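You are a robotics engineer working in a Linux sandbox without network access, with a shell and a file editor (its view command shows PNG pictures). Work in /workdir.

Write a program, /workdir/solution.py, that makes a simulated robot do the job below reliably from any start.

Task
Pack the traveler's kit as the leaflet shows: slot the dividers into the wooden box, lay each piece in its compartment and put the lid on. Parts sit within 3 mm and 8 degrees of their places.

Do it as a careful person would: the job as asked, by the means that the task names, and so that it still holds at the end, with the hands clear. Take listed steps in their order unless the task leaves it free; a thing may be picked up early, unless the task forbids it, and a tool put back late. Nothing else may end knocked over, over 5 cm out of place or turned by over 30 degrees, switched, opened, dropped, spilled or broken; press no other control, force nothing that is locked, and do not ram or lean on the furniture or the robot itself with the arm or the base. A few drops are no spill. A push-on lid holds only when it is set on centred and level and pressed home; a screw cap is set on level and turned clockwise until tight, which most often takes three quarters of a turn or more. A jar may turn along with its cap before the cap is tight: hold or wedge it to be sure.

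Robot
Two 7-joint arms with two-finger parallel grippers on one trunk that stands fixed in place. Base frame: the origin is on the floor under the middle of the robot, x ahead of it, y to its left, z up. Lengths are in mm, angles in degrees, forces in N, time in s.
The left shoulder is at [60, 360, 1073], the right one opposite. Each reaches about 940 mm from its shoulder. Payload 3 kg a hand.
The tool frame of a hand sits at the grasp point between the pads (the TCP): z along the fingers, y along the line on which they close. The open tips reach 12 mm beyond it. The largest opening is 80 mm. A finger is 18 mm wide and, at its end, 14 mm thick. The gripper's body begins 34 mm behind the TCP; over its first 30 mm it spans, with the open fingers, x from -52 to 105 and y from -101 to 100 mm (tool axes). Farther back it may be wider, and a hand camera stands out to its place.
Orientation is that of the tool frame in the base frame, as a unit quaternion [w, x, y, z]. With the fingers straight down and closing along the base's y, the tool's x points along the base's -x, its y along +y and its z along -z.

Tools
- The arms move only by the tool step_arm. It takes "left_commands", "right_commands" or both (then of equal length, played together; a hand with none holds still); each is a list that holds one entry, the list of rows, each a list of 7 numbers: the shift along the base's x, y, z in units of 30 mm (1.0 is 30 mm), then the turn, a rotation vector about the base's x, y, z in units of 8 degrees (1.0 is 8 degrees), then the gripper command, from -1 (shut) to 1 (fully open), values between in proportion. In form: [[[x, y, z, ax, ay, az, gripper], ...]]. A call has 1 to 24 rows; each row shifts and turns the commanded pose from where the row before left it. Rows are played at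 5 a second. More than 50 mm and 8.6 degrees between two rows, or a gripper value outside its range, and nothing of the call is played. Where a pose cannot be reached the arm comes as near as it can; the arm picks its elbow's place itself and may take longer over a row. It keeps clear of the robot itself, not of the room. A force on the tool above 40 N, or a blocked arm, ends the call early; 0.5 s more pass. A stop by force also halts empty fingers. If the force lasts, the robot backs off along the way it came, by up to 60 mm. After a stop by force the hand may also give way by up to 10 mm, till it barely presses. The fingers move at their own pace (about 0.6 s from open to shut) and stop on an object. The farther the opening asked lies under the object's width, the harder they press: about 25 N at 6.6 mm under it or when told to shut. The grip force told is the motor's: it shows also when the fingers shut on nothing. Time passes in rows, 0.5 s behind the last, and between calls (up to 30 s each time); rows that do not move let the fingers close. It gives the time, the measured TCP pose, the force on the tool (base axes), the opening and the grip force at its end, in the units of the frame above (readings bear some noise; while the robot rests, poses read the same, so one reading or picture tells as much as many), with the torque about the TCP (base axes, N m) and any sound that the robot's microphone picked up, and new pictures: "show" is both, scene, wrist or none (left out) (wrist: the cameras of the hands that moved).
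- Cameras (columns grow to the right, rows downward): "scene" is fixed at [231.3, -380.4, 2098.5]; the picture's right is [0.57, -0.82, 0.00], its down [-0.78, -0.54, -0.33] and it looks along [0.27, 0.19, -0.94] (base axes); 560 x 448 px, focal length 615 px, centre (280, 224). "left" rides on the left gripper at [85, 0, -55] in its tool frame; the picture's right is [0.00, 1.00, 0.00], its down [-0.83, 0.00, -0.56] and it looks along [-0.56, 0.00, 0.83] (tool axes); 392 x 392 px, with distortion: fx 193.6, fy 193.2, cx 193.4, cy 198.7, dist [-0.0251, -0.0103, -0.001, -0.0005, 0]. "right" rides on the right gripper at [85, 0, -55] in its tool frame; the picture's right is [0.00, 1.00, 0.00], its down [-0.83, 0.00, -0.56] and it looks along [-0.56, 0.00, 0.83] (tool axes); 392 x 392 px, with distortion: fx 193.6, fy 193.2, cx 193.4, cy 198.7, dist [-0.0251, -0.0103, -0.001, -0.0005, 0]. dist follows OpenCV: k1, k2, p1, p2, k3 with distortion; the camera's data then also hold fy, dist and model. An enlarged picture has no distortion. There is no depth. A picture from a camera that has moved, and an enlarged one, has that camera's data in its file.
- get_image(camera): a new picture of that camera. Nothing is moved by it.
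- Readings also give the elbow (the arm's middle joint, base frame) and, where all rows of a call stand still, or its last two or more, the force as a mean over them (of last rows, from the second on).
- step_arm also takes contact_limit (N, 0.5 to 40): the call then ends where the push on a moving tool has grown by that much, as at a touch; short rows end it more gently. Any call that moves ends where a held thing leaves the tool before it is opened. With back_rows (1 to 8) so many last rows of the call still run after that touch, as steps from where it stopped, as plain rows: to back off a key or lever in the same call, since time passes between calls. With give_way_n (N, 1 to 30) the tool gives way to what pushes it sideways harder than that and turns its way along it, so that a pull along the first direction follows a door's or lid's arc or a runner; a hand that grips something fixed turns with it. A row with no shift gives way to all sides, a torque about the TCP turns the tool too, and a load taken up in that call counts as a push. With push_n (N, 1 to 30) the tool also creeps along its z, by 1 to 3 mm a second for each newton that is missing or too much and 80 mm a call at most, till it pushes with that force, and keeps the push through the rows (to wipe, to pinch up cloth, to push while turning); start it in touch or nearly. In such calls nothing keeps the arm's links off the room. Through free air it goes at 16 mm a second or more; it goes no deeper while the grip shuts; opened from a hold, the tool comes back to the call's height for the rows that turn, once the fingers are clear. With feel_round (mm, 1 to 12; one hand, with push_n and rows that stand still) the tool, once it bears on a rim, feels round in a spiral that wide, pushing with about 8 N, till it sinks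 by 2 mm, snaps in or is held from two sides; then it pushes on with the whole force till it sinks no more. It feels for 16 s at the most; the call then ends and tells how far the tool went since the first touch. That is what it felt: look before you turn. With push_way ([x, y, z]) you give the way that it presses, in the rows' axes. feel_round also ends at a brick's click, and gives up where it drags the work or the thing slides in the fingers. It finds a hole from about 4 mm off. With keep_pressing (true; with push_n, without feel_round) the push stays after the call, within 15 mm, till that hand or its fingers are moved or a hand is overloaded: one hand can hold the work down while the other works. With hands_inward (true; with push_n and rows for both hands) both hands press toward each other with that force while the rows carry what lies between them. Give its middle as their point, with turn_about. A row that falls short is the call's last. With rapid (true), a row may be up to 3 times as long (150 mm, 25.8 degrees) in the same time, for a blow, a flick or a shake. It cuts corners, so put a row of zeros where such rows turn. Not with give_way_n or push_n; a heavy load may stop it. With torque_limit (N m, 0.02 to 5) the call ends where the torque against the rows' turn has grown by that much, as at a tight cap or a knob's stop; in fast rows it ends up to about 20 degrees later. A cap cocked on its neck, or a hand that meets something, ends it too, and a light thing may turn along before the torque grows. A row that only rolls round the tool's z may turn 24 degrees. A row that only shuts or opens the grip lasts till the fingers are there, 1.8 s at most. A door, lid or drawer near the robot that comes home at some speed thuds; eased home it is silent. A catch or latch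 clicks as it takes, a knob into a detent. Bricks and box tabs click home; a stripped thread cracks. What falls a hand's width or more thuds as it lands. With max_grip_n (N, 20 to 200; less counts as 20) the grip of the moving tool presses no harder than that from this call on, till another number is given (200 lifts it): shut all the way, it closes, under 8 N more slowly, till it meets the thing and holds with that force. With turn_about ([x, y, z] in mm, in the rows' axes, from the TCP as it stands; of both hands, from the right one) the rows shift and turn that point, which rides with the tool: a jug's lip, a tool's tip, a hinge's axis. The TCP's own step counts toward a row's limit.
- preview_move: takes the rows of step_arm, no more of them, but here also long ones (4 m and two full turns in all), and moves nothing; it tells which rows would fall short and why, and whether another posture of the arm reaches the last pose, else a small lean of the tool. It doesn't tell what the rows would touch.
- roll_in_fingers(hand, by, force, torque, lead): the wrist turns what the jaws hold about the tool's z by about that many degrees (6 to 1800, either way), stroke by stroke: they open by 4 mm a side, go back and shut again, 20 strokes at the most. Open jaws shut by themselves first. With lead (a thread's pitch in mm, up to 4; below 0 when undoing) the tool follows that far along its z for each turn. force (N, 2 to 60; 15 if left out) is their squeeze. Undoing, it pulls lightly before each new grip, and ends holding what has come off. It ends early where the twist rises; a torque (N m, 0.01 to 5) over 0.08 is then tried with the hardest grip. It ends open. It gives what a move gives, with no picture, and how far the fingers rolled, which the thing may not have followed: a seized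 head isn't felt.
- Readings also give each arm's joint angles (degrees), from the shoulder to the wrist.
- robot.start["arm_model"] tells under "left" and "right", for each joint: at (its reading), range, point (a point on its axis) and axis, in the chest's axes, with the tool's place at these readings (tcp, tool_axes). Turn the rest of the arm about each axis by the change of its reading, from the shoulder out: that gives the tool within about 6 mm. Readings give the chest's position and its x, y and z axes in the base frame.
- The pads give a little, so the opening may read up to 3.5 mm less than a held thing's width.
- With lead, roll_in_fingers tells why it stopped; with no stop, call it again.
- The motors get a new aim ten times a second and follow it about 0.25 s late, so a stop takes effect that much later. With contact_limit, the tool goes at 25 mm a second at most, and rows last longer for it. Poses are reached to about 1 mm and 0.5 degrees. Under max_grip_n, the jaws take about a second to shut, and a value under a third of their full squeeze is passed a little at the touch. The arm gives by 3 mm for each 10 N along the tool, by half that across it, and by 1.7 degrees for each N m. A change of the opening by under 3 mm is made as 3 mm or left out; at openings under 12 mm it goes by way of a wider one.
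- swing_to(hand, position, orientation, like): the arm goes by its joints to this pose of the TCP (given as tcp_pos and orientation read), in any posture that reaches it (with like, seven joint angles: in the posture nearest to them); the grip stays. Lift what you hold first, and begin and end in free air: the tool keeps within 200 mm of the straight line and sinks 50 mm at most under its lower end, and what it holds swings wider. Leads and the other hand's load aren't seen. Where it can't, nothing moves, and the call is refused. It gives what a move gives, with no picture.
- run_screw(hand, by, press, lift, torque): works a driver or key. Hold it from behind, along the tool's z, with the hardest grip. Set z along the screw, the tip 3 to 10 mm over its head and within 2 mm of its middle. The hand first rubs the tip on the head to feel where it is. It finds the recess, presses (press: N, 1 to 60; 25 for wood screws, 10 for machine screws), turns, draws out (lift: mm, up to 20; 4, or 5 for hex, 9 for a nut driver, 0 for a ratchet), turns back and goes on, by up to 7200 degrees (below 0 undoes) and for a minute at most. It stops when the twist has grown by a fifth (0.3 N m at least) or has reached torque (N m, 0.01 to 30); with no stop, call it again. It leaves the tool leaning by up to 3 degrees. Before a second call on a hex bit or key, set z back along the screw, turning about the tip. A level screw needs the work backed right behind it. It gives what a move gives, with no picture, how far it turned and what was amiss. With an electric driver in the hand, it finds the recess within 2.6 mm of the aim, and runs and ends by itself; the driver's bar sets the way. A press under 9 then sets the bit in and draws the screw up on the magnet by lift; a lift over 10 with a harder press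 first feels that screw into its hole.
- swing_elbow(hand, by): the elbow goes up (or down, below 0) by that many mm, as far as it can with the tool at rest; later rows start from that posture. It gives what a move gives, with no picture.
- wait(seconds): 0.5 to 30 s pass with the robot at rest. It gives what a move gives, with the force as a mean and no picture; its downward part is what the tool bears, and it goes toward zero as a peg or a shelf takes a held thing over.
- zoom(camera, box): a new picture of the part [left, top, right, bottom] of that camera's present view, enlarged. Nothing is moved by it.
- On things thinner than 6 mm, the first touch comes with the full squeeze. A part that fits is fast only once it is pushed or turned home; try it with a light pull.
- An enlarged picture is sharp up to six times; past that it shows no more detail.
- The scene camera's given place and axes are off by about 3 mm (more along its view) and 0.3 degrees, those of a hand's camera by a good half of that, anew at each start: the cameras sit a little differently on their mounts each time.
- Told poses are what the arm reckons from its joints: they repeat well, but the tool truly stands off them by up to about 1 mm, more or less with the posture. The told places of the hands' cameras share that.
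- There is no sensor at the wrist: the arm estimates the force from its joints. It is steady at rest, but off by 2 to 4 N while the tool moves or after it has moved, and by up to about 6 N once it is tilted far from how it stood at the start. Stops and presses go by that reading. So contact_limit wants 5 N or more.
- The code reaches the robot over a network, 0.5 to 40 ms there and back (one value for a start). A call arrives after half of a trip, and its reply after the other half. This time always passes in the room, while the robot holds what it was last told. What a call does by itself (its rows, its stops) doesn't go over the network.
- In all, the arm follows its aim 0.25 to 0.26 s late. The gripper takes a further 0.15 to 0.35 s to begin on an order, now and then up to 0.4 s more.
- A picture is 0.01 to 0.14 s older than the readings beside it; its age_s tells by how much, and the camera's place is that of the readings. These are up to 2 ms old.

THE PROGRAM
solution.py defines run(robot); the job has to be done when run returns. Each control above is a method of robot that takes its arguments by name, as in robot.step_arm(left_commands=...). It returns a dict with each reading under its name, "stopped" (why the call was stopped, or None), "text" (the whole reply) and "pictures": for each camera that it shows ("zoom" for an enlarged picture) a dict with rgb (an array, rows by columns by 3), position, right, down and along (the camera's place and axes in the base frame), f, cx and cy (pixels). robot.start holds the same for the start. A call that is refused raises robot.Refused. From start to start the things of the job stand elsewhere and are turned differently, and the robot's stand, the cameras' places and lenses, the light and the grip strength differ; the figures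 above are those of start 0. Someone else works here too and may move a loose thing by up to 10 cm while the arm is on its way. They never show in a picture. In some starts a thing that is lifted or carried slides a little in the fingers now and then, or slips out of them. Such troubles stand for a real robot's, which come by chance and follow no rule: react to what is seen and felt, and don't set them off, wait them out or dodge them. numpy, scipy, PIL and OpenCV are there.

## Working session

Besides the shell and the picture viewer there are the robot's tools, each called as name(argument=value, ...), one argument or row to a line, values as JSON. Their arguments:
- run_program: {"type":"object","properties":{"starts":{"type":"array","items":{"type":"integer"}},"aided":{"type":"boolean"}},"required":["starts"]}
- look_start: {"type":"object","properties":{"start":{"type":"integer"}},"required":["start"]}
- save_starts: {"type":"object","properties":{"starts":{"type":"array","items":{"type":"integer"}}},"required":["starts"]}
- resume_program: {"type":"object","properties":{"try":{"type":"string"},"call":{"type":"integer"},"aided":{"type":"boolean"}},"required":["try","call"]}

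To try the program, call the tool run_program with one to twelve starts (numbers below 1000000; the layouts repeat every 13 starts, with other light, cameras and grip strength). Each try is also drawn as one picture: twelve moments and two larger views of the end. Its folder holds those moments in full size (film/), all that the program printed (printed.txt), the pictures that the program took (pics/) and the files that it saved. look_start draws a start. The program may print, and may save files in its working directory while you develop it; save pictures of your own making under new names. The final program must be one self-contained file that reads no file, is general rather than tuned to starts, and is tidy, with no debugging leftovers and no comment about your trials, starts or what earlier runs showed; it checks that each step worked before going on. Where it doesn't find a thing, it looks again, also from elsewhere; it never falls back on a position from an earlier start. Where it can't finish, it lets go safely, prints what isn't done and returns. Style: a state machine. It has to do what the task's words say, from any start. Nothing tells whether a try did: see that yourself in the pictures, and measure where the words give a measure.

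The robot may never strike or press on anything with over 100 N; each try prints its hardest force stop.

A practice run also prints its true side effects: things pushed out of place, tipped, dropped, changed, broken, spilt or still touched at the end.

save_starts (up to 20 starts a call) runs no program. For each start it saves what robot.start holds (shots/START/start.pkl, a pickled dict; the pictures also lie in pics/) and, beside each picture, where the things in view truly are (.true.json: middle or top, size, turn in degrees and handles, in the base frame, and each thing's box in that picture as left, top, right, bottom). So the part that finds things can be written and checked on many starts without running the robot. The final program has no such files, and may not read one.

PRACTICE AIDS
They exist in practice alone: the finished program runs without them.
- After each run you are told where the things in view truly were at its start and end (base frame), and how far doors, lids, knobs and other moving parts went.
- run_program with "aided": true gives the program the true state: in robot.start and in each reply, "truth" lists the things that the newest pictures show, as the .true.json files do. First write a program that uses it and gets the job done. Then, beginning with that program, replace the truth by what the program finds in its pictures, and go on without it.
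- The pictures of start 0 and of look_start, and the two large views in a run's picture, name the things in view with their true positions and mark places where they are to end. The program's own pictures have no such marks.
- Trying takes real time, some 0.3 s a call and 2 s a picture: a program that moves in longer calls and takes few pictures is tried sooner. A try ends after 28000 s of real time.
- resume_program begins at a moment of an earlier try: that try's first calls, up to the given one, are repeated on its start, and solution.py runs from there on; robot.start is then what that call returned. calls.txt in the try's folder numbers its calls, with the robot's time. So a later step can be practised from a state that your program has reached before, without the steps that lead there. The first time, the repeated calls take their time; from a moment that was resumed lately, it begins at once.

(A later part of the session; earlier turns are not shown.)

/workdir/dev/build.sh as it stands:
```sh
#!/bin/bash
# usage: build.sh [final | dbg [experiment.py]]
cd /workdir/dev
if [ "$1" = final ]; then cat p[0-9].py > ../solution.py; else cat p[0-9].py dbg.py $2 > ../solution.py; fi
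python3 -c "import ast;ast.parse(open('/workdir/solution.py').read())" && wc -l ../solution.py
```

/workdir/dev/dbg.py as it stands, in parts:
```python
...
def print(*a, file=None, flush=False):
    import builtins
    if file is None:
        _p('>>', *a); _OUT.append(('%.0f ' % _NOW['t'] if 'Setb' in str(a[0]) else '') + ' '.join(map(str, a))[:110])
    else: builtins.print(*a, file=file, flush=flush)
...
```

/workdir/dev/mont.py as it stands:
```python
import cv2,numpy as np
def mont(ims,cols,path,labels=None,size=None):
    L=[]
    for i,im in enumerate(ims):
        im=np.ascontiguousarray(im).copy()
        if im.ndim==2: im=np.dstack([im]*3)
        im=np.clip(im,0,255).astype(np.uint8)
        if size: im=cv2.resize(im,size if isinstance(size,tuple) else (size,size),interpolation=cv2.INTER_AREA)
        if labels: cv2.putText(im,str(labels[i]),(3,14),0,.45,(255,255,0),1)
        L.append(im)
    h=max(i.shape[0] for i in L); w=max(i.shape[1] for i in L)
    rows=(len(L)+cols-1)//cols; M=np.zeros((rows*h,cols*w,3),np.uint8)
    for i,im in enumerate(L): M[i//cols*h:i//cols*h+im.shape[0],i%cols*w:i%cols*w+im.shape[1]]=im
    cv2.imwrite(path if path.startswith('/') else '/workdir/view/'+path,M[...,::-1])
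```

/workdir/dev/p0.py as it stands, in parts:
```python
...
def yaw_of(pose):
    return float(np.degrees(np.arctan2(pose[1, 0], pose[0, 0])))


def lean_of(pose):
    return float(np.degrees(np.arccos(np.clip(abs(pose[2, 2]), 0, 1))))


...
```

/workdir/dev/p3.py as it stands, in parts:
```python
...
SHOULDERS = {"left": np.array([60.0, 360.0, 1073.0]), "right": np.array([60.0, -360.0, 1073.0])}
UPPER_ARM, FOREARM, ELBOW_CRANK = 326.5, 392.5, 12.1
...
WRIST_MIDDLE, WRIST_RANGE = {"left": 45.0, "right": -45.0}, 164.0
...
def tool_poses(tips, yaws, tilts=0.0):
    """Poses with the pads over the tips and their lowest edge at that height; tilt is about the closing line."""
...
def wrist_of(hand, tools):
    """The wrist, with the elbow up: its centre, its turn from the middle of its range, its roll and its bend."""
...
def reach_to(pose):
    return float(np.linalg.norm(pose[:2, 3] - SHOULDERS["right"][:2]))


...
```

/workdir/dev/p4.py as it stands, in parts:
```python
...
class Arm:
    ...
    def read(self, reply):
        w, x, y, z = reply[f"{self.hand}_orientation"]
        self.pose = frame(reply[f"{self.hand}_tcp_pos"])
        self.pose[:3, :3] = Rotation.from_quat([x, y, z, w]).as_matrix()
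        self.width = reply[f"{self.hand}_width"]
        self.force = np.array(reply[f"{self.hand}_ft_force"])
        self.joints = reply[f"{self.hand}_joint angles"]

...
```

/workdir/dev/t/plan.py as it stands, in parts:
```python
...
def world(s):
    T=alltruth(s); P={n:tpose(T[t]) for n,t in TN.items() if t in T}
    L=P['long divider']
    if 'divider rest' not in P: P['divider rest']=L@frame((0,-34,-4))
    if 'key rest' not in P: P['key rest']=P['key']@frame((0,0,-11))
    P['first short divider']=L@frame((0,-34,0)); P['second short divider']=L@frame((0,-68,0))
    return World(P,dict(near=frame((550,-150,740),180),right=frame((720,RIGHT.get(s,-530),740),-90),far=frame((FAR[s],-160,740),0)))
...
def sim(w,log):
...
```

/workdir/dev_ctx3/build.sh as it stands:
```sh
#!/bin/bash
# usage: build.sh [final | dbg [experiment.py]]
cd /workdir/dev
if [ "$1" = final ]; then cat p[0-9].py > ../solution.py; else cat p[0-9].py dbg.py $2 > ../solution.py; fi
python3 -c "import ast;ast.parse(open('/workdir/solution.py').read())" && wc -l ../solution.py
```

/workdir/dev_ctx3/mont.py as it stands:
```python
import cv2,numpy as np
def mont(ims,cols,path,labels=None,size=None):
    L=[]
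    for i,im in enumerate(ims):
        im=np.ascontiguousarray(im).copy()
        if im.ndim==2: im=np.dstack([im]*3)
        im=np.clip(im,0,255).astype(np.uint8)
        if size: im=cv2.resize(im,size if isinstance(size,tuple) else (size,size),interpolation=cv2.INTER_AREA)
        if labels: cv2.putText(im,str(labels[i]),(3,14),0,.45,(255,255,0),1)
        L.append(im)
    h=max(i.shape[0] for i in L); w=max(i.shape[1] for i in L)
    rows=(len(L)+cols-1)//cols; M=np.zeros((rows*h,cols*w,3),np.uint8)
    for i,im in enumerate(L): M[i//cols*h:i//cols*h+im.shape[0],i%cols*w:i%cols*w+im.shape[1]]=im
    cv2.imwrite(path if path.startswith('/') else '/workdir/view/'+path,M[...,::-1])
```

```bash
cd /workdir && sed -n 1,320p dev/p5.py
```

```text
# ---------------------------------------------------------------------------------- the job

PARK = {"left": (430, 430, 1050), "right": (480, -340, 1020)}
OUTLOOKS = [[(568, 37, 1085, 38), (673, -161, 1085, 18), (705, -382, 1085, -2)],
            [(560, 110, 1050, 25), (690, -40, 1050, 0), (720, -230, 1050, 10), (690, -380, 1050, -25)]]
SEARCH_ORDER = ["lid", "divider rest", "pink tickets", "stamp box", "teal tape", "red tape", "tree tin",
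                "manila tags", "key rest", "bee tin"]
REST_SLOTS, REST_FLOOR, KEY_BED = (34, 0, -34), 4, 11
UNDER_RIM = 30.0
SEEN = 0.45
MOST_SETBACKS, MOST_ATTEMPTS = 25, 16


def upright(x, y, z, yaw):
    pose = frame((x, y, z), yaw)
    pose[:3, :3] = pose[:3, :3] @ FINGERS_DOWN
    return pose


def corners_of(name, pose):
    outline = KINDS[name].outline()
    return apply(pose, np.vstack([at_height(outline, 0), at_height(outline, KINDS[name].size[2])]))


def sideways(name, off):
    """How far a divider's worse end lies beside its slot."""
    return abs(off[1, 3]) + abs(off[1, 0]) * KINDS[name].size[0] / 2


def seated(name, held):
    """A thing's pose in the tool frame once the pads have centred and squared it."""
    held = held.copy()
    if not KINDS[name].round and name != "lid":
        held = held @ frame(yaw=-wrap(np.degrees(np.arctan2(-held[1, 0], held[1, 1])), 90))
    held[1, 3] = 0
    return held


class Packer:
    """The job as a state machine: each state is a method that returns the next one."""

    def __init__(self, robot):
        self.left, self.right = Arm(robot, "left"), Arm(robot, "right")
        self.arms = {"left": self.left, "right": self.right}
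        self.arm = self.left
        self.world = None
        self.todo, self.unchecked = list(PLACES), []
        self.arranged, self.box_goal, self.to_clear = False, None, []
        self.name = self.move = self.deliver = None  # the thing at hand, its move and the state that ends this
        self.held = self.first_sight = self.taken_at = None
        self.setbacks, self.attempts, self.corrections = 0, Counter(), Counter()

    # ---- moving and looking

    def travel(self, goal, step=40.0):
        wall = self.world.borders["right"][1, 3] - WALL_GAP if self.world else -550.0
        self.arm.travel(goal, wall, step)

    def park(self):
        self.travel(upright(*PARK[self.arm.hand], 0))

    def use(self, hand):
        if self.arm is not self.arms[hand]:
            self.park()
            self.arm = self.arms[hand]

    def vantage(self, point, height, beyond=45.0):
        """An upright pose within reach and clear of the wall from which the camera sees the point from above."""
        shoulder, yaw = SHOULDERS[self.arm.hand], bearing(self.arm.hand, point)
        far = np.linalg.norm(point[:2] - shoulder[:2])
        radius = min(far + beyond, 770)
        x, y, _ = shoulder + radius * heading(yaw)
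        y = max(y, self.world.borders["right"][1, 3] + 110)
        return upright(x, y, TABLE + max(height, 1.4 * (far - radius + 85) - 55), yaw)

    def screens(self, name):
        """The box and the dividers, which may hide part of that thing."""
        return [(pose, KINDS[other].blocks) for other, pose in self.world.poses.items()
                if other != name and (other == "box" or other in DIVIDERS)]

    def glance(self):
        """The camera's whole view, less what the hand holds."""
        return self.masked(self.arm.look())

    def masked(self, view):
        if self.held is not None:
            view.screens.append((self.arm.pose @ self.held, KINDS[self.name].blocks))
        return view

    def packed(self):
        return [name for name in PLACES if name not in self.todo]

    def set_box(self, pose):
        self.world.poses["box"] = shifted(pose, (TABLE - pose[2, 3]) * UP)
        self.world.poses.update({name: self.world.place(name) for name in self.packed()})

    def check_box(self, views, shift=6.0, turn=3.0):
        """Measures the box anew; returns its pose as the camera sees it."""
        fittings = [name for name in self.packed() if name in DIVIDERS]
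        pose, quality = fit(views, "box", self.world.poses["box"], shift, turn, 2, fittings=fittings)
        if quality < 0.55:
            raise Setback("the box is not where it was")
        self.set_box(pose)
        return pose

    def box_stands(self):
        """Whether the box still stands on the table, about where it did."""
        try:
            self.check_box([self.glance()])
        except Setback:
            return False
        return True

    def calibrate_on(self, name, pose):
        """Finds how the camera sits on its mount; returns the pictures and the thing's pose."""
        spot = self.vantage(pose[:3, 3], 150, beyond=0)
        views = []
        for turn in (-50, 40, 130):
            self.travel(upright(*spot[:2, 3], TABLE + 150, bearing(self.arm.hand, spot[:3, 3]) + turn))
            views.append(self.arm.look(corners_of(name, pose), 0.05))
        rough = [fit([view], name, pose, 14, 4, 6)[0] for view in views]
        pose = frame((*np.median([p[:2, 3] for p in rough], axis=0), pose[2, 3]), yaw_of(rough[1]))
        pose, mount, quality = calibrate(views, name, pose)
        if quality < 0.6:
            raise Setback(f"the {self.arm.hand} camera could not be checked on the {name}")
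        self.arm.mount[:], self.arm.calibrated = mount, True
        return views, pose

    def find_borders(self, views):
        wood, white = colour_map(views, "wood", TABLE), colour_map(views, "white", TABLE)
        return {"near": border(wood, grid(span(500, 640, 2), [-150]), 180, span(-250, 250, 10))[0],
                "right": border(wood, grid([720], span(-700, -440, 2)), -90, span(-130, 130, 5))[0],
                "far": border(white, grid(span(880, 1020, 2), span(-260, -60, 20)), 0, span(-170, 170, 5))[0]}

    def find_box(self, views, before):
        """The box's pose, the right way round; before is where it last stood, if that is known."""
        fittings = [name for name in self.packed() if name in DIVIDERS]
        box, _ = search(views, KINDS["box"], self.world.inset > 0)
        box, quality = fit(views, "box", box, 14, 6, 4, fittings=fittings if before is None else ())
        if quality < SEEN:
            raise Setback("the box was not found")
        box = shifted(box, (TABLE - box[2, 3]) * UP)
        if before is not None:
            return box @ frame(yaw=180 * (abs(wrap(yaw_of(box) - yaw_of(before))) > 90))
        close, box = self.calibrate_on("box", box)
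        return box @ frame(yaw=180 * (end_sign(close, "box", box) < 0))

    def find_dividers(self, views, rest, names):
        """Which of these dividers stand in which slot of their rest."""
        best = (0, {})
        for turned in (rest, rest @ frame(yaw=90)):
            fits = {(name, slot): fit(views, name, turned @ frame((0, slot, REST_FLOOR)), 7, 3)
                    for name in names for slot in REST_SLOTS}
            for slots in itertools.permutations(REST_SLOTS, len(names)):
                chosen = {name: fits[name, slot] for name, slot in zip(names, slots)}
                best = max(best, (sum(quality for _, quality in chosen.values()), chosen), key=lambda b: b[0])
        return {name: pose for name, (pose, quality) in best[1].items() if quality > 0.3}

    def find_things(self, views, wanted):
        poses = self.world.poses
        allowed = np.uint8(self.world.inset > 0)
        paint(allowed, footprint("box", poses["box"], 8), 0)
        for name in SEARCH_ORDER:
            if name in wanted or "rest" in name:
                pose, match = search(views, KINDS[name], allowed > 0)
                if match > 0.35:
                    poses[name] = fit(views, name, pose, 6, 6 if KINDS[name].turn else 0)[0]
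                    paint(allowed, footprint(name, poses[name], 10), 0)
        dividers = [name for name in DIVIDERS if name in wanted]
        if dividers and "divider rest" in poses:
            poses.update(self.find_dividers(views, poses["divider rest"], dividers))
        if "key" in wanted and "key rest" in poses:
            poses["key"] = shifted(poses["key rest"], KEY_BED * UP)

    def inspect(self, name):
        """Looks closely at a thing where it was last seen."""
        pose, small = self.world.poses[name], KINDS[name].size[0] < 100
        self.travel(self.vantage(pose[:3, 3], 140 if small else 170))
        view = self.arm.look(corners_of(name, pose), 0.3 if small else 0.1)
        pose, quality = identify([view], name, pose, 7, self.screens(name))
        if quality < SEEN:
            raise Setback(f"the {name} is not where it was")
        self.world.poses[name] = pose

    def sight_held(self, guess, points=None):
        """The held thing's pose in the tool frame as the camera sees it, in a picture of all of it or of some points."""
        arm, name = self.arm, self.name
        view = arm.look(corners_of(name, arm.pose @ guess) if points is None else apply(arm.pose @ guess, points), 0.2)
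        seen, quality = fit_held([view], name, arm.pose, guess)
        if quality < SEEN - 0.1:
            raise Setback(f"the {name} is not seen in the fingers")
        return seen

    def follow_piece(self):
        """Takes note if the held piece has slid. Its depth is seen with a steady error, so only a change counts."""
        slip = self.sight_held(self.first_sight) @ inverse(self.first_sight)
        if np.linalg.norm(slip[:3, 3]) > 1.5 or abs(rotation_vector(slip[:3, :3])[1]) > 3:
            self.held = seated(self.name, slip @ self.held)

    def follow_divider(self):
        """Finds the held divider's end right under the camera. Takes note where it is; returns how far it has sunk."""
        length, _, height = KINDS[self.name].size
        end = np.array([np.sign(self.held[0, 0]) * length / 2, 0, height])
        for window in (16, 7):
            seen = self.sight_held(self.held, end + grid([-window, window], [0], [0]))
            slip = apply(seen, end) - apply(self.held, end)
            self.held = shifted(self.held, slip * [1, 0, 0])
        return slip[2]

    def line_up(self):
        """Brings the held divider over its slots. False if it hangs so low that it keeps pushing the box along."""
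        for _ in range(2):
            self.check_box([self.glance()], 9)
            place = self.place_of_held()
            off = inverse(place) @ self.arm.pose @ self.held
            self.held = self.held @ frame((-off[0, 3], 0, 0))  # lengthwise the walls have centred it
            if sideways(self.name, off) < 2.5:
                return True
            self.arm.move(self.tool_for(place, UNDER_RIM))
        return False

    def measure_packed(self, name, place):
        """How a thing in the box lies relative to its place, or None if it is not there."""
        screens = self.screens(name)
        view = self.arm.look(corners_of(name, place), 0.25)
        if "tin" in name or name == "key":
            pose, quality = identify([view], name, place, 6, screens)
        else:
            shift = (0, 6) if name in DIVIDERS else 6
            pose, quality = fit([view], name, place, shift, 0 if "tape" in name else 8, screens=screens)
        if name in PIECES and quality < 0.5:
            view = self.arm.look(corners_of(name, place), 0.6)
            nearby = paint(np.zeros(SHAPE, np.uint8), apply(place, at_height(oblong(36, 36), 0)), 1)
            guesses = [place, search([view], KINDS[name], nearby > 0, place[2, 3])[0]]
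            tries = [(pose, quality), *(identify([view], name, guess, 12, screens) for guess in guesses)]
            pose, quality = max(tries, key=lambda found: found[1])
        return inverse(place) @ pose if quality > SEEN - 0.1 else None

    def tool_for(self, place, height=0.0, turn=0.0):
        """The tool's pose with the held thing so high over its place, and turned."""
        return place @ frame((0, 0, height), turn) @ inverse(self.held)

    def place_of_held(self):
        """The held thing's place, the way round that was planned."""
        places = [self.world.place(self.name) @ frame(yaw=yaw) for yaw in own_turns(self.name)]
        return min(places, key=lambda place: abs(wrap(yaw_of(place) - yaw_of(self.move.leave @ self.held))))

    def let_go(self, opening):
        self.arm.grip(opening, 3)
        self.held = None

    def set_down(self):
        """Returns the held thing to where it was taken."""
        arm = self.arm
        for aside in (0, 1.2, -1.2):
            spot = self.taken_at @ frame((0, aside, 0))
            self.travel(shifted(spot, 20 * UP), 25)
            if arm.touch(spot, 8) < 4:
                break
        self.let_go(self.move.opening)

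    def done_with(self, name):
        """Counts a thing as packed but not yet checked; before the lid goes on, all pieces are checked again."""
        self.todo.remove(name)
        self.unchecked.insert(0, name)
        if self.todo == ["lid"]:
            self.unchecked += [other for other in PIECES[::-1] if other not in (name, "teal tape")]
        self.set_box(self.world.poses["box"])

    def not_done(self, name):
        self.unchecked = []
        self.todo = [other for other in PLACES if other in self.todo or other == name]

    # ---- states

    def begin(self):
        self.use("right")
        return self.survey

    def survey(self):
        """Finds the table's borders and all things that are not yet packed."""
        if self.held is None:
            self.use("right")
            self.arm.opening = 80
        wanted = [name for name in self.todo if self.held is None or name != self.name]
        before = self.world.poses.get("box") if self.world else None
        views = []
        for outlooks in OUTLOOKS:
            for outlook in outlooks:
                self.travel(upright(*outlook))
                views.append(self.masked(self.arm.zoom(78, 0, 230)))
            borders = self.world.borders if self.world else self.find_borders(views)
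            self.world = World({} if before is None else {"box": before}, borders)
            before = self.find_box(views, before)
            self.set_box(before)
            self.find_things(views, wanted)
            missing = [name for name in wanted if name not in self.world.poses]
            if not missing:
                break
        else:
            raise Setback(f"the {missing[0]} was not found")
        if "long divider" in wanted:
            self.inspect("long divider")
        self.arranged = False
        if self.held is None:
            return self.choose
        within_reach = np.isfinite(strain(self.arm.hand, self.tool_for(self.place_of_held())))
        return self.deliver if within_reach and self.attempts[self.name] % 4 else self.put_back

    def choose(self):
        """Picks the next step and the thing for it."""
        if self.unchecked:
            return self.verify
        if not self.todo:
            return self.finish
        if not self.arranged:
            self.arranged, self.box_goal, self.to_clear = True, None, []
            if not self.world.serves(self.todo):
```

```bash
cd /workdir && sed -n 321,620p dev/p5.py
```

```text
                plan = self.world.box_goal(self.todo) or self.world.box_goal(self.todo[:1])
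                self.box_goal, self.to_clear = plan or (None, [])
        if self.box_goal is not None and not self.to_clear:
            return self.slide_box
        clearing = bool(self.to_clear)
        self.name = self.to_clear.pop(0) if clearing else self.todo[0]
        self.attempts[self.name] += 1
        if self.attempts[self.name] > MOST_ATTEMPTS:
            return self.finish
        if self.name != "lid":
            self.inspect(self.name)
        return self.plan_clearing if clearing else self.plan_packing

    def plan_packing(self):
        """Finds a way to take the thing straight to its place."""
        name = self.name
        self.move = self.world.packing(name)
        if not self.move:
            return self.plan_clearing
        self.use(self.move.hand)
        if not self.arm.calibrated:
            self.world.poses[name] = self.calibrate_on(name, self.world.poses[name])[1]
            return self.plan_packing
        self.deliver = self.fit_lid if name == "lid" else self.level if name in DIVIDERS else self.lay
        return self.fetch

    def plan_clearing(self):
        """Finds a way to get a piece to a better spot, or names another that has to go first."""
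        name, world = self.name, self.world
        if name in PIECES and not inside(world.poses["box"], world.poses[name]):
            self.move, self.deliver = world.staging(name, self.box_goal), self.stage
            if self.move:
                return self.fetch
            self.move = world.pulling(name)
            if self.move:
                self.arranged = self.box_goal is None
                return self.drag
        blocker = world.blocker(name)
        if not blocker:
            raise Setback(f"no way to the {name} was found")
        self.to_clear[:0] = [blocker, name] if self.box_goal is not None else [blocker]
        return self.choose

    def slide_box(self):
        """Pulls the box by a wall to where all its places can be reached."""
        self.use("right")
        arm = self.arm
        self.travel(self.vantage(self.world.poses["box"][:3, 3], 170, 0))
        self.check_box([self.glance()])
        move = self.world.sliding(self.box_goal)
        if not move:
            raise Setback("no way to the box was found")
        arm.opening = move.opening
        self.travel(aloft(move.take))
        self.check_box([self.glance()], 8)
        if arm.touch(move.take, 8) > 2.5 or not 3 < arm.grip(0) < 8:
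            raise Setback("the fingers did not get the box's wall")
        arm.move(move.leave, 6, 1.5)
        arm.grip(move.opening)
        self.set_box(self.box_goal)
        self.box_goal = None
        self.travel(self.vantage(self.world.poses["box"][:3, 3], 170, 0))
        self.check_box([self.glance()], 15, 8)
        return self.choose

    def hover(self):
        """Goes over the thing at hand and sees once more that it is there; returns its pose and the tool's for it."""
        arm, name, move = self.arm, self.name, self.move
        pose = self.world.poses[name]
        arm.opening = max(move.opening, 40)
        self.travel(aloft(shifted(move.take, 35 * UP)))
        view = arm.look(corners_of(name, pose), 0.25)
        shift, turn = (0, 5) if name in DIVIDERS else 5, 4 if KINDS[name].turn else 0
        seen, quality = fit([view], name, pose, shift, turn, screens=self.screens(name))
        if quality < SEEN:
            raise Setback(f"the {name} is not where it was")
        arm.opening = move.opening
        take = seen @ inverse(pose) @ move.take
        arm.move(shifted(take, 18 * UP), 20)
        return seen, take

    def fetch(self):
        """Grasps the thing at hand and lifts it."""
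        arm, name = self.arm, self.name
        seen, take = self.hover()
        if arm.touch(take, 10) > 2.5:
            raise Setback(f"the fingers met something on their way down to the {name}")
        if arm.grip(0) < 1:
            raise Setback(f"the fingers found no {name}")
        held = seated(name, inverse(arm.pose) @ seen)
        if self.deliver == self.lay:
            self.first_sight = self.sight_held(held)
        self.held, self.taken_at = held, arm.pose
        del self.world.poses[name]
        arm.rise(15, 5)
        if name in DIVIDERS and inside(self.world.poses["box"], seen) and not self.box_stands():
            arm.touch(self.taken_at, 10)
            self.let_go(16)
            raise Setback(f"the {name} is wedged in the box")
        return self.deliver

    def drag(self):
        """Presses the fingertips on a piece and draws it along."""
        arm, name, move = self.arm, self.name, self.move
        pose = self.world.poses[name]
        arm.opening = move.opening
        self.travel(shifted(move.take, 12 * UP))
        if not 1.5 < arm.touch(shifted(move.take, -12 * UP), 5, 3) < 16.5:
            raise Setback(f"the fingertips did not meet the {name}")
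        arm.press(move.leave @ inverse(move.take) @ shifted(move.take, (arm.aim[2, 3] - move.take[2, 3]) * UP), 8)
        arm.rise(12, 6)
        self.world.poses[name] = move.leave @ inverse(move.take) @ pose
        return self.choose

    def stage(self):
        """Sets the held piece down where it can be taken better."""
        arm, leave = self.arm, self.move.leave
        self.travel(shifted(leave, 15 * UP), 25)
        arm.touch(shifted(leave, 0.5 * UP), 6)
        pose = arm.pose @ self.held
        self.world.poses[self.name] = frame((*pose[:2, 3], TABLE), yaw_of(pose))
        self.let_go(self.move.opening)
        return self.choose

    def level(self):
        """Stands the held divider on a wall of the box: that squares it in the fingers and tells how low it hangs."""
        self.attempts[self.name] += 1
        if self.attempts[self.name] > MOST_ATTEMPTS:
            return self.finish
        place, box = self.place_of_held(), self.world.poses["box"]
        spots = grid([0], [-70.5, 70.5], [RIM]) if self.name == "long divider" else grid([-115.5, 115.5], [0], [RIM])
        wall = min((shifted(place, spot - place[:3, 3]) for spot in apply(box, spots)),
                   key=lambda wall: strain("right", self.tool_for(wall)) + reach_to(wall) / 1000)
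        self.travel(self.tool_for(wall, 28), 25)
        hang = self.arm.touch(self.tool_for(wall, -12), 12) - 12
        if not -8 < hang < 10:
            raise Setback(f"the {self.name} did not meet the box's wall")
        self.held = self.held @ frame((0, 0, -hang))
        return self.slot

    def slot(self):
        """Brings the held divider in askew, straightens it under the rim and lowers it into its slots."""
        arm, name = self.arm, self.name
        skew = (20 if name == "long divider" else 26) * np.sign(wrist_of(arm.hand, self.move.leave)[1])
        self.travel(self.tool_for(self.place_of_held(), 62, skew) @ frame((-22, 0, 0)), 25)
        if self.follow_divider() > 1.5:
            return self.level
        self.check_box([self.glance()])
        place = self.place_of_held()
        arm.move(self.tool_for(place, 46, skew), 10, 4)
        if arm.touch(self.tool_for(place, UNDER_RIM, skew), 6) > 2:
            return self.level
        turns = skew * np.linspace(1, 0, 13) ** 1.5
        arm.follow([self.tool_for(place, UNDER_RIM, turn) for turn in turns])
        for aside in (0, 1.2, -1.2):
            if not self.line_up():
                break
            place = self.place_of_held() @ frame((0, aside, 0))
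            arm.move(self.tool_for(place, 26))
            short = arm.touch(self.tool_for(place, -5), 9, 3) - 5
            if short > 3:
                arm.move(self.tool_for(place, UNDER_RIM), 5)
                if self.box_stands():
                    continue
                short = arm.touch(self.tool_for(place, -8), 20, 3) - 8  # it is stuck, and the box came up with it
            self.let_go(16)
            self.world.poses[name] = place
            if short < 3:
                self.done_with(name)
            return self.choose
        arm.follow([self.tool_for(self.place_of_held(), UNDER_RIM, turn) for turn in turns[::-1]])
        return self.level

    def lay(self):
        """Lowers the held piece into its compartment as far as the fingers fit, and lets it go."""
        arm, name = self.arm, self.name
        self.travel(aloft(self.tool_for(self.place_of_held())), 25)
        self.follow_piece()
        self.check_box([self.glance()])
        pose, place = arm.pose @ self.held, self.place_of_held()
        middle = apply(pose, (0, 0, KINDS[name].size[2] / 2))
        turn = wrap(yaw_of(place) - yaw_of(pose))
        release = frame(place[:3, 3], turn) @ frame(-middle) @ arm.pose
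        release[:3, :3] = upright(0, 0, 0, yaw_of(release) + 180)[:3, :3]
        release[2, 3] = place[2, 3] + KINDS[name].size[2] - HOLDS[name][0] + TIP + HOLDS[name][1]
        arm.move(shifted(release, (TABLE + RIM + TIP + 16 - release[2, 3]) * UP), 10)
        arm.touch(release, 6)
        self.let_go(KINDS[name].size[1] + 1.5 if name != "key" else 14)
        self.done_with(name)
        arm.rise(25, 10)
        return self.choose

    def verify(self):
        """Measures how a packed thing lies, and has it set right if it is off."""
        name = self.name = self.unchecked[0]
        self.travel(aloft(self.arm.aim))
        self.arm.opening = 80
        self.travel(self.vantage(self.world.place(name)[:3, 3], 140 if name in PIECES else 170))
        off = self.measure_packed(name, self.check_box([self.glance()]) @ PLACES[name])
        if off is None:
            self.not_done(name)
            raise Setback(f"the {name} is not in its compartment")
        if name in DIVIDERS:
            error = sideways(name, off) / 4
        else:
            error = max(np.linalg.norm(off[:2, 3]) / 3, abs(yaw_of(off)) / 8 * ("tape" not in name))
        if error < (0.6 if name in PIECES and self.corrections[name] < 3 else 1):
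            self.unchecked.pop(0)
            return self.choose
        self.corrections[name] += 1
        if self.corrections[name] > MOST_ATTEMPTS / 2:
            return self.finish
        place = self.world.place(name)
        self.world.poses[name] = place @ off
        if name in DIVIDERS or name in LIES_ON:
            self.not_done(name)
            return self.choose
        self.move = self.world.without("key").dragging(name, [place @ frame(yaw=yaw_of(off) * ("tape" in name))])
        if not self.move:
            raise Setback(f"the {name} can't be reached in its compartment")
        return self.drag

    def fit_lid(self):
        """Lowers the lid onto the box till it is felt to be home."""
        arm = self.arm
        back = unit((SHOULDERS[arm.hand] - self.world.place("lid")[:3, 3]) * [1, 1, 0])
        for _ in range(3):
            self.travel(shifted(self.tool_for(self.place_of_held(), 35), 110 * back), 20)
            self.held = self.sight_held(self.held)
            self.check_box([self.glance()])
            place = self.place_of_held()
            arm.move(self.tool_for(place, 16), 15)
            arm.move(self.tool_for(place, 11), 15)
            if arm.touch(self.tool_for(place, -4), 9, 3) - 4 < 2:
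                self.world.poses["lid"] = place
                self.let_go(self.move.opening)
                return self.verify_lid
            arm.move(self.tool_for(place, 20), 5)
        raise Setback("the lid did not go home")

    def verify_lid(self):
        """Sees whether the lid lies level on the box; if not, it is taken up again."""
        arm, place = self.arm, self.world.poses["lid"]
        arm.rise(30, 10)
        arm.opening = 80
        self.travel(self.vantage(place[:3, 3], 190, 0))
        pose, quality = fit([arm.look(corners_of("lid", place), 0.1)], "lid", place, 6, 3, 7, 3)
        off = inverse(place) @ pose
        if quality < SEEN:
            raise Setback("the lid is not on the box")
        self.world.poses["lid"] = pose
        if off[2, 3] < 3 and lean_of(off) < 1.5:
            self.todo.remove("lid")
        return self.choose

    def put_back(self):
        self.set_down()
        return self.survey

    def recover(self):
        """Gets clear after a setback, and finds out whether the fingers still hold their thing."""
        arm, name = self.arm, self.name
        self.setbacks += 1
        if self.setbacks > MOST_SETBACKS:
            return self.finish if self.setbacks < MOST_SETBACKS + 3 else None
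        if self.held is not None and arm.grip(0, 3) < 1:
            fell_at = apply(inverse(self.world.place(name)) @ arm.pose, self.held[:3, 3])
            self.held = None
            if name != "lid" and np.linalg.norm(fell_at[:2]) < 25:
                self.done_with(name)
                return self.choose
        if self.held is None:
            arm.grip(max(arm.width + 8, arm.opening) if arm.opening < 1 else arm.opening)
        arm.move(aloft(arm.aim), 10)
        if self.held is None:
            return self.survey
        self.attempts[name] += 1
        return self.survey if name in DIVIDERS else self.put_back

    def finish(self):
        """Frees the hand and takes it out of the way."""
        if self.held is not None:
            self.set_down()
        self.park()
        return None


def run(robot):
    packer = Packer(robot)
    state = packer.begin
    while state:
        try:
            state = state()
        except (Setback, robot.Refused) as setback:
            print(f"Setback: {setback}.")
            state = packer.recover
    if packer.todo or packer.unchecked:
        print("Not done:", ", ".join(packer.unchecked + packer.todo))
```

```bash
cd /workdir && dev/build.sh dbg && cat dev/t/plan.py && (OMP_NUM_THREADS=1 timeout 550 python3 dev/t/plan.py 0 1 2 3 4 5 6 > /tmp/pa.txt 2>&1 & OMP_NUM_THREADS=1 timeout 550 python3 dev/t/plan.py 7 8 9 10 11 12 > /tmp/pb.txt 2>&1; wait; cat /tmp/pa.txt /tmp/pb.txt | cut -c1-250)
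```

```text
1885 ../solution.py
exec(open('/workdir/dev/t/lib.py').read())
FAR=[936,956,940,948,952,940,966,950,944,958,948,962,950]; RIGHT={4:-630,10:-580}
def world(s):
    T=alltruth(s); P={n:tpose(T[t]) for n,t in TN.items() if t in T}
    L=P['long divider']
    if 'divider rest' not in P: P['divider rest']=L@frame((0,-34,-4))
    if 'key rest' not in P: P['key rest']=P['key']@frame((0,0,-11))
    P['first short divider']=L@frame((0,-34,0)); P['second short divider']=L@frame((0,-68,0))
    return World(P,dict(near=frame((550,-150,740),180),right=frame((720,RIGHT.get(s,-530),740),-90),far=frame((FAR[s],-160,740),0)))
def desc(m): return f"yaw{yaw_of(m.take)-180+360*(yaw_of(m.take)<45):.0f}/t{lean_of(m.take):.0f}/c{m.cost:.1f}"
def sim(w,log):
    todo=list(PLACES)
    def stage(n,later=None):
        m=w.staging(n,later)
        if not m: log(f'NOSTAGE {n}'); return False
        tw=w.fetching(n)[0][3]
        w.poses[n]=m.leave@inverse(m.take)@w.poses[n]@frame(yaw=tw); log(f'stage {n[:6]} {desc(m)} tw{tw} ->{np.round(w.poses[n][:2,3])}'); return True
    def slide(names):
        g=w.box_goal(names)
        if not g: log('NOGOAL'); return False
        for n in g[1]:
            if not stage(n,g[0]): return False
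        d=g[0][:2,3]-w.poses['box'][:2,3]; log(f"slide {np.round(d)} {wrap(yaw_of(g[0])-yaw_of(w.poses['box'])):.0f}")
        D=g[0]@inverse(w.poses['box'])
        for n in PLACES:
            if n not in todo: w.poses[n]=D@w.poses[n]
        w.poses['box']=g[0]; return True
    if not w.serves(todo): slide(todo) or slide(todo[:-1])
    for n in list(todo):
        for k in range(6):
            m=w.packing(n)
            if m: break
            if n in PIECES and stage(n): continue
            if n in PIECES and (p:=w.pulling(n)):
                w.poses[n]=p.leave@inverse(p.take)@w.poses[n]; log(f"pull {n[:6]} {desc(p)} ->{np.round(w.poses[n][:2,3])}"); continue
            if (b:=w.blocker(n)) and stage(b): continue
            slide(todo) or slide([n])
        if not m: log('FAIL '+n); return False
        if n not in PIECES or m.cost>1.5: log(f'{n[:6]} {desc(m)}')
        w.poses[n]=w.place(n); todo.remove(n)
    return True
if __name__=='__main__':
  for s in (map(int,sys.argv[1:]) if sys.argv[1:] else range(13)):
    t0=time.time(); L=[]; ok=sim(world(s),L.append); print(s,ok,'%.0fs'%(time.time()-t0),'; '.join(L),flush=True)
0 True 6s slide [-32.  20.] 0; long d yaw81/t0/c0.0; first  yaw81/t0/c0.2; second yaw81/t0/c0.0; stage stamp  yaw45/t0/c0.3 tw0 ->[ 630. -300.]; stage manila yaw-50/t9/c1.7 tw0 ->[ 660. -450.]; lid yaw171/t16/c1.9
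1 False 55s slide [-40. -40.] 35; long d yaw101/t0/c0.0; first  yaw101/t0/c0.0; second yaw101/t0/c0.0; stage bee ti yaw1/t18/c1.8 tw0 ->[ 740. -440.]; NOSTAGE teal tape; NOSTAGE teal tape; slide [0. 0.] 0; NOSTAGE teal tape; NOSTAGE teal tape; slide 
2 True 4s stage bee ti yaw161/t0/c0.0 tw0 ->[ 720. -410.]; slide [-80.   0.] 0; long d yaw91/t0/c0.0; first  yaw91/t0/c0.0; second yaw91/t0/c0.0; stage tree t yaw-72/t0/c0.0 tw0 ->[ 700. -440.]; lid yaw168/t22/c2.7
3 True 6s slide [-24. -10.] 5; long d yaw97/t0/c0.0; first  yaw97/t0/c0.0; second yaw97/t0/c0.0; stage bee ti yaw180/t21/c4.8 tw0 ->[ 720. -330.]; NOSTAGE teal tape; pull teal t yaw-33/t30/c3.0 ->[ 871. -408.]; stage teal t yaw-5/t9/c0.8 tw0 ->[ 720.
4 True 2s long d yaw92/t0/c0.0; first  yaw92/t0/c0.0; second yaw92/t0/c0.0; stage bee ti yaw-4/t15/c1.5 tw0 ->[ 710. -500.]; stage stamp  yaw-96/t0/c0.9 tw0 ->[ 640. -540.]; stage pink t yaw136/t6/c0.6 tw0 ->[ 820. -540.]; lid yaw216/t28/c4.0
5 True 1s long d yaw102/t0/c0.0; first  yaw102/t0/c0.0; second yaw102/t0/c0.0; stage bee ti yaw9/t15/c1.3 tw0 ->[ 840. -340.]; stage stamp  yaw-50/t12/c3.7 tw-24 ->[ 830. -460.]; lid yaw170/t22/c2.9
6 True 6s slide [-32.   0.] 10; long d yaw85/t0/c0.0; first  yaw85/t0/c0.0; second yaw85/t0/c0.0; stage bee ti yaw-8/t12/c1.0 tw0 ->[ 840. -440.]; stage red ta yaw195/t36/c7.5 tw0 ->[ 800. -410.]; lid yaw173/t16/c1.9
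7 False 27s stage stamp  yaw18/t0/c0.0 tw0 ->[ 610. -190.]; slide [-40.  10.] 0; long d yaw85/t0/c0.0; first  yaw85/t0/c0.0; second yaw85/t0/c0.0; stage teal t yaw7/t12/c1.0 tw0 ->[ 840. -310.]; NOSTAGE red tape; slide [-24.   0.] 0; NOSTAGE red tape
8 False 27s slide [-64.   0.] -20; long d yaw90/t0/c0.0; first  yaw90/t0/c0.0; second yaw90/t0/c0.0; stage bee ti yaw-62/t0/c0.1 tw0 ->[ 710. -460.]; stage stamp  yaw14/t0/c0.3 tw0 ->[620. -60.]; NOSTAGE manila tags; slide [-16.  10.] 0; NOSTAGE mani
9 True 3s slide [-32.  20.] 20; long d yaw83/t0/c0.7; first  yaw83/t0/c0.1; second yaw83/t0/c0.0; stage bee ti yaw179/t27/c4.9 tw0 ->[ 840. -400.]; NOSTAGE manila tags; pull manila yaw-61/t25/c2.7 ->[ 836. -407.]; lid yaw159/t16/c2.2
10 True 5s stage stamp  yaw97/t0/c0.0 tw0 ->[ 800. -450.]; slide [-112.   10.] 0; long d yaw82/t0/c0.0; first  yaw82/t0/c0.0; second yaw82/t0/c0.0; stage bee ti yaw-10/t21/c2.3 tw0 ->[ 770. -520.]; lid yaw171/t16/c1.8
11 True 4s slide [-40.  20.] 45; long d yaw91/t6/c1.4; first  yaw91/t0/c0.0; second yaw91/t0/c0.0; stage tree t yaw-60/t0/c0.1 tw0 ->[ 780. -460.]; stage manila yaw5/t15/c1.4 tw0 ->[ 830. -450.]; stage key yaw90/t0/c0.1 tw0 ->[ 640. -320.]; lid yaw16
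12 True 5s slide [-32.  20.] 0; long d yaw103/t0/c0.7; first  yaw103/t0/c0.0; second yaw103/t0/c0.0; stage bee ti yaw4/t18/c1.5 tw0 ->[ 840. -310.]; stage red ta yaw184/t30/c5.0 tw0 ->[ 840. -310.]; lid yaw173/t16/c1.8
```

```bash
cd /workdir && cat /tmp/pa.txt /tmp/pb.txt | grep -E '^(1|7|8|3) ' | cut -c1-700; cat dev/t/wr.py | head -40; cat dev/t/lib.py
```

```text
1 False 55s slide [-40. -40.] 35; long d yaw101/t0/c0.0; first  yaw101/t0/c0.0; second yaw101/t0/c0.0; stage bee ti yaw1/t18/c1.8 tw0 ->[ 740. -440.]; NOSTAGE teal tape; NOSTAGE teal tape; slide [0. 0.] 0; NOSTAGE teal tape; NOSTAGE teal tape; slide [0. 0.] 0; NOSTAGE teal tape; NOSTAGE teal tape; slide [0. 0.] 0; NOSTAGE teal tape; NOSTAGE teal tape; slide [0. 0.] 0; NOSTAGE teal tape; NOSTAGE teal tape; slide [0. 0.] 0; NOSTAGE teal tape; NOSTAGE teal tape; slide [0. 0.] 0; FAIL teal tape
3 True 6s slide [-24. -10.] 5; long d yaw97/t0/c0.0; first  yaw97/t0/c0.0; second yaw97/t0/c0.0; stage bee ti yaw180/t21/c4.8 tw0 ->[ 720. -330.]; NOSTAGE teal tape; pull teal t yaw-33/t30/c3.0 ->[ 871. -408.]; stage teal t yaw-5/t9/c0.8 tw0 ->[ 720. -330.]; stage manila yaw4/t9/c1.1 tw0 ->[ 840. -340.]; lid yaw161/t22/c2.7
7 False 27s stage stamp  yaw18/t0/c0.0 tw0 ->[ 610. -190.]; slide [-40.  10.] 0; long d yaw85/t0/c0.0; first  yaw85/t0/c0.0; second yaw85/t0/c0.0; stage teal t yaw7/t12/c1.0 tw0 ->[ 840. -310.]; NOSTAGE red tape; slide [-24.   0.] 0; NOSTAGE red tape; slide [0. 0.] 0; NOSTAGE red tape; slide [0. 0.] 0; NOSTAGE red tape; slide [0. 0.] 0; NOSTAGE red tape; slide [0. 0.] 0; NOSTAGE red tape; slide [0. 0.] 0; FAIL red tape
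8 False 27s slide [-64.   0.] -20; long d yaw90/t0/c0.0; first  yaw90/t0/c0.0; second yaw90/t0/c0.0; stage bee ti yaw-62/t0/c0.1 tw0 ->[ 710. -460.]; stage stamp  yaw14/t0/c0.3 tw0 ->[620. -60.]; NOSTAGE manila tags; slide [-16.  10.] 0; NOSTAGE manila tags; slide [0. 0.] 0; NOSTAGE manila tags; slide [0. 0.] 0; NOSTAGE manila tags; slide [0. 0.] 0; NOSTAGE manila tags; slide [0. 0.] 0; NOSTAGE manila tags; slide [0. 0.] 0; FAIL manila tags
exec(open('/workdir/dev/t/lib.py').read())
for hand,p,yaw,tilt,q in [('left',(823.7,130.7,770.8),120.7,-34.2,[14,62,2,73,50,29,94]),('left',(680.7,-77.8,839.5),121.4,-34.1,[35,46,2,93,51,14,110]),('left',(768.5,-140,821),121.4,-34.1,None),('right',(771.6,-144.4,889.9),15.6,0,[16,47,2,75,-1,58,2])]:
    T=tool_poses((0,0,0),yaw,tilt); T[0,:3,3]=p
    c,t,r=wrist_of(hand,T); print(wrap(t+WRIST_MIDDLE[hand]).round(),r.round(),(719-np.linalg.norm(c-SHOULDERS[hand])).round(),q)
import sys,pickle,glob,time; sys.path.insert(0,'/workdir/dev')
exec(''.join(open(f).read() for f in sorted(glob.glob('/workdir/dev/p[0-9].py'))))
from layouts import truth
from mont import mont
def mkview(p,mount=np.eye(4)):
    T=np.eye(4); T[:3,:3]=p['R']; T[:3,3]=p['tcp']
    v=View(p,T,p['w'],mount); v.rgb=p['rgb']; return v
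def draw(v,pose,edges,screens=(),sc=2,im=None,col=(0,255,0)):
    if im is None: im=cv2.resize(v.rgb,None,fx=sc,fy=sc,interpolation=cv2.INTER_CUBIC)
    P=apply(pose,edges[:,:3]); k=facing(edges,apply(inverse(pose),v.camera()[:3,3]))
    k&=v.shows(P,screens)
    for u in v.project(P[k]): cv2.circle(im,tuple(np.rint(((u+.5)*sc-.5)*16).astype(int).tolist()),16,col,-1,cv2.LINE_AA,4)
    return im

TN={'box':'keepsake box','lid':'keepsake box lid','divider rest':'divider rest','key rest':'key rest','long divider':'long divider','bee tin':'bee seal tin','tree tin':'tree seal tin','teal tape':'teal washi tape','stamp box':'postage stamp box','pink tickets':'pink ticket bundle','manila tags':'manila tag bundle','red tape':'red washi tape','key':'little brass key'}
def alltruth(s):
    T={}
    for k in (s%13,s%13+13):
        if k<20: T.update(truth(k))
    o=glob.glob(f'/workdir/runs/008_start{s%13}/out.pkl')
    if o:
        for p in pickle.load(open(o[0],'rb'))['survey']:
            for t in p['truth']:
                if 'short' not in t['name'] and 'size' in t: T.setdefault(t['name'],t)
    return T
def tpose(t): return frame([*t['centre'][:2],t['foot_top_z'][0]],t['yaw'])
```

```bash
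cd /workdir && cat > dev/t/bend.py <<'E'
exec(open('/workdir/dev/t/plan.py').read().split("if __name__")[0])
import re
def strain(hand, tools, spare=0.0):
    centre, turn, roll, bend = wrist_of(hand, tools)
    slack = UPPER_ARM + FOREARM - np.linalg.norm(centre - SHOULDERS[hand], axis=-1)
    play = WRIST_RANGE - np.abs(turn)
    cost = np.maximum(1 - slack / 15, 0) + np.maximum(1 - play / 60, 0) + roll / 100
    return np.where((slack > 1 + spare) & (play > 10 + spare + roll / 3) & (roll < 50) , cost, np.inf)
def desc(m): return f"yaw{yaw_of(m.take)-180+360*(yaw_of(m.take)<45):.0f}/t{lean_of(m.take):.0f}/c{m.cost:.1f}/bend{wrist_of(m.hand,m.take)[3]:.0f},{wrist_of(m.hand,m.leave)[3]:.0f} r{reach_to(m.take):.0f},{reach_to(m.leave):.0f}"
for s in map(int,sys.argv[1:]):
    L=[]; ok=sim(world(s),L.append); print(s,ok,'; '.join(l for l in L if 'stage' in l or 'pull' in l or 'lid' in l),flush=True)
E
OMP_NUM_THREADS=1 python3 dev/t/bend.py 1 7 8 3 6 | cut -c1-600; python3 - <<'E'
exec(open('/workdir/dev/t/lib.py').read())
for tilt in (0,15,25,35,45):
  print(tilt,[(r,int(wrist_of('right',tool_poses((60+r,-360,z),0,-tilt))[3][0]),int(wrist_of('right',tool_poses((60+r,-360,z),0,tilt))[3][0])) for z in (745,) for r in (650,700,750,800,850,880)])
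E
grep -h -E "lean (3[0-9]|4[0-9])\." runs/01[6-9]*/log.txt | grep ' r n' | cut -c1-170 | awk 'NR%4==0' | head -30
```

```text
1 True slide [-40. -40.] 35; stage bee ti yaw1/t18/c1.5/bend37,9 r835,683 tw0 ->[ 740. -440.]; stage teal t yaw192/t36/c7.2/bend23,6 r883,712 tw0 ->[ 770. -440.]; lid yaw105/t34/c3.9/bend43,22 r918,718
7 True slide [-8.  0.] 15; stage teal t yaw7/t12/c1.0/bend42,34 r814,781 tw0 ->[ 840. -310.]; stage red ta yaw166/t39/c5.2/bend13,5 r870,776 tw0 ->[ 840. -440.]; lid yaw167/t28/c3.4/bend6,38 r884,749
8 True slide [-48.  10.] -5; stage bee ti yaw-62/t0/c0.1/bend35,34 r666,658 tw0 ->[ 710. -460.]; stage stamp  yaw14/t0/c0.3/bend35,35 r662,660 tw0 ->[620.  -0.]; stage manila yaw169/t33/c7.2/bend21,10 r863,713 tw36 ->[ 780. -380.]; stage red ta yaw-7/t6/c0.5/bend50,46 r799,784 tw0 ->[ 840. -440.]; lid yaw166/t28/c3.3/bend8,38 r888,737
3 True slide [-24. -10.] 5; stage bee ti yaw180/t21/c4.7/bend40,5 r854,659 tw0 ->[ 720. -330.]; stage teal t yaw155/t33/c3.7/bend23,2 r859,780 tw0 ->[ 840. -420.]; stage manila yaw4/t9/c1.1/bend46,41 r805,786 tw0 ->[ 840. -340.]; lid yaw161/t22/c2.7/bend16,39 r891,724
6 True slide [-32.   0.] 10; stage bee ti yaw-8/t12/c1.0/bend44,35 r821,783 tw0 ->[ 840. -440.]; stage red ta yaw195/t36/c7.5/bend23,11 r883,737 tw0 ->[ 800. -350.]; lid yaw173/t16/c1.9/bend27,46 r903,728
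0 [(650, 33, 33), (700, 40, 40), (750, 49, 49), (800, 69, 69), (850, 69, 69), (880, 70, 70)]
15 [(650, 57, 9), (700, 67, 16), (750, 85, 23), (800, 86, 32), (850, 86, 51), (880, 86, 52)]
25 [(650, 75, 3), (700, 90, 0), (750, 96, 7), (800, 96, 15), (850, 97, 27), (880, 97, 39)]
35 [(650, 95, 12), (700, 105, 4), (750, 106, 4), (800, 106, 0), (850, 106, 10), (880, 107, 20)]
45 [(650, 114, 12), (700, 115, 5), (750, 115, 13), (800, 116, 12), (850, 116, 1), (880, 116, 4)]
 599.5 #501 step_ r n2 [820.0, 60.9, 831.5] yaw -173.7 lean 34.2 w 39.9 F [2.6, -0.3, -0.9] q [31, 69, -2, 55, -25, 27, -136, -196]   
 605.2 #507 step_ r n4 [820.1, 59.8, 786.0] yaw -173.7 lean 34.1 w 21.3 F [2.7, 1.0, -3.0] q [31, 76, -3, 49, -25, 26, -136, -196]   
 612.9 #511 swing r n0 [630.2, -247.7, 840.2] yaw -170.3 lean 34.0 w 21.3 F [2.6, 1.0, -2.2] q [34, 32, -31, 135, -40, -23, -135, -269]   
 620.5 #517 step_ r n3 [739.4, -225.4, 805.3] yaw -170.4 lean 34.2 w 38.0 F [2.4, 1.1, -1.2] q [13, 44, -10, 109, -48, -10, -132, -311]   
 337.4 #243 step_ r n8 [809.9, -122.1, 964.4] yaw -169.9 lean 36.0 w 44.7 F [-0.8, -1.7, 0.2] q [11, 37, 6, 94, -27, 14, -151, -302]   
 342.1 #247 step_ r n5 [910.1, -122.7, 831.6] yaw -170.0 lean 36.1 w 44.7 F [-1.7, -2.7, 0.3] q [17, 72, -3, 52, -4, 20, -169, -267]   
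 348.2 #252 step_ r n4 [908.7, -123.0, 776.5] yaw -170.0 lean 36.0 w 32.5 F [0.4, -1.1, 0.0] q [17, 81, -2, 43, -6, 20, -168, -270]   
 355.3 #256 step_ r n5 [817.1, -439.0, 831.4] yaw 168.2 lean 36.1 w 32.5 F [-1.7, -2.3, 0.1] q [0, 48, -7, 99, -4, -3, -167, -371]   
 360.9 #260 step_ r n4 [816.9, -438.9, 880.0] yaw 168.2 lean 36.1 w 44.5 F [-2.1, -2.3, -0.6] q [0, 42, -7, 101, -2, 1, -170, -368]   
 230.2 #163 swing r n0 [912.8, -199.0, 944.0] yaw 179.1 lean 30.0 w 49.8 F [-0.3, 1.8, -0.6] q [15, 57, -6, 60, -3, 34, -164, -288]   
 237.9 #169 step_ r n4 [912.1, -200.4, 773.0] yaw 179.1 lean 30.0 w 38.4 F [-0.1, 2.4, -2.8] q [14, 78, -5, 47, -5, 26, -161, -291]   
 247.0 #175 step_ r n5 [836.9, -409.6, 758.5] yaw 164.9 lean 30.0 w 38.4 F [-0.6, 0.6, 0.9] q [4, 60, -9, 86, -2, 6, -162, -351] {'contact_limit': 6}  
 476.8 #356 swing r n0 [809.6, -352.1, 912.8] yaw -69.9 lean 30.2 w 14.1 F [0.3, 1.4, -1.6] q [17, 38, -17, 102, 14, 13, 67, -307]   
 482.9 #360 step_ r n1 [912.7, -485.9, 770.2] yaw -69.9 lean 30.0 w 14.1 F [-0.8, 3.8, 0.5] q [-3, 76, -9, 51, 16, 23, 57, -390]   
 490.2 #364 swing r n0 [809.9, -352.1, 1085.0] yaw -69.9 lean 30.0 w 80.2 F [-0.2, 2.2, 0.4] q [9, 22, -9, 97, -3, 32, 77, -342]   
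 403.6 #291 step_ r n4 [911.4, -460.5, 832.4] yaw 149.9 lean 33.2 w 45.1 F [-1.8, 2.7, -1.7] q [-3, 65, -6, 61, -21, 25, -137, -384]   
 409.6 #296 step_ r n4 [912.6, -460.8, 772.2] yaw 150.0 lean 33.1 w 32.1 F [-0.5, 1.4, -1.6] q [-3, 74, -6, 53, -22, 24, -136, -386]   
 415.1 #300 step_ r n3 [810.4, -351.6, 831.5] yaw 167.1 lean 32.9 w 32.1 F [-0.8, 0.9, -0.2] q [-1, 46, -2, 97, -43, 6, -127, -366]   
 420.2 #304 step_ r n5 [837.0, -419.5, 757.9] yaw 167.2 lean 33.1 w 32.1 F [-2.1, -1.1, 0.0] q [-3, 60, -4, 86, -25, 2, -147, -384] {'contact_limit': 6}  
 304.9 #201 step_ r n13 [809.6, -356.1, 970.0] yaw 164.1 lean 42.3 w 50.0 F [0.1, 0.6, 0.6] q [-2, 31, -1, 102, -57, 10, -113, -370]   
 310.8 #206 step_ r n4 [941.7, -406.1, 776.0] yaw 164.0 lean 42.0 w 50.0 F [0.2, 0.7, 0.3] q [-1, 81, -5, 44, -22, 14, -145, -375]   
 316.6 #210 step_ r n3 [942.5, -405.6, 830.9] yaw 164.0 lean 41.9 w 38.5 F [0.6, 1.1, -0.2] q [-1, 72, -4, 54, -24, 14, -144, -374]   
 322.1 #214 step_ r n5 [835.2, -432.3, 832.3] yaw 176.1 lean 42.0 w 38.5 F [-0.9, 0.5, -0.3] q [-10, 52, -1, 92, -43, -8, -142, -414]  stopped in row 5 (right hand): the 
 326.4 #218 step_ r n2 [809.7, -356.7, 831.0] yaw 164.2 lean 42.2 w 38.5 F [-0.3, 0.6, -0.3] q [22, 51, -29, 101, -29, -9, -123, -288]   
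 332.0 #222 step_ r n3 [942.0, -405.6, 777.8] yaw 164.1 lean 42.1 w 38.5 F [1.0, -1.0, 0.2] q [-3, 81, -2, 44, -28, 15, -142, -380]   
 339.2 #226 swing r n0 [942.4, -405.1, 1085.1] yaw 164.0 lean 42.0 w 79.5 F [0.0, 1.8, -0.2] q [0, 48, -3, 59, -13, 32, -157, -366]   
 409.1 #261 swing r n0 [942.4, -406.7, 970.2] yaw 163.9 lean 42.0 w 49.6 F [1.1, 1.0, 0.0] q [-2, 55, -2, 63, -20, 21, -150, -372]   
 415.4 #266 step_ r n1 [941.5, -405.4, 757.4] yaw 163.9 lean 42.0 w 38.5 F [-1.7, -0.2, 0.2] q [-2, 86, -5, 39, -21, 16, -145, -376]   
 421.0 #270 swing r n0 [810.0, -356.0, 830.8] yaw 163.8 lean 42.0 w 38.5 F [0.0, 0.4, -1.3] q [22, 51, -28, 101, -25, -9, -126, -287]   
 426.3 #274 step_ r n1 [833.2, -419.6, 831.1] yaw 176.5 lean 42.1 w 38.5 F [0.2, 0.6, 0.9] q [-7, 52, -4, 92, -43, -9, -140, -403]   
```

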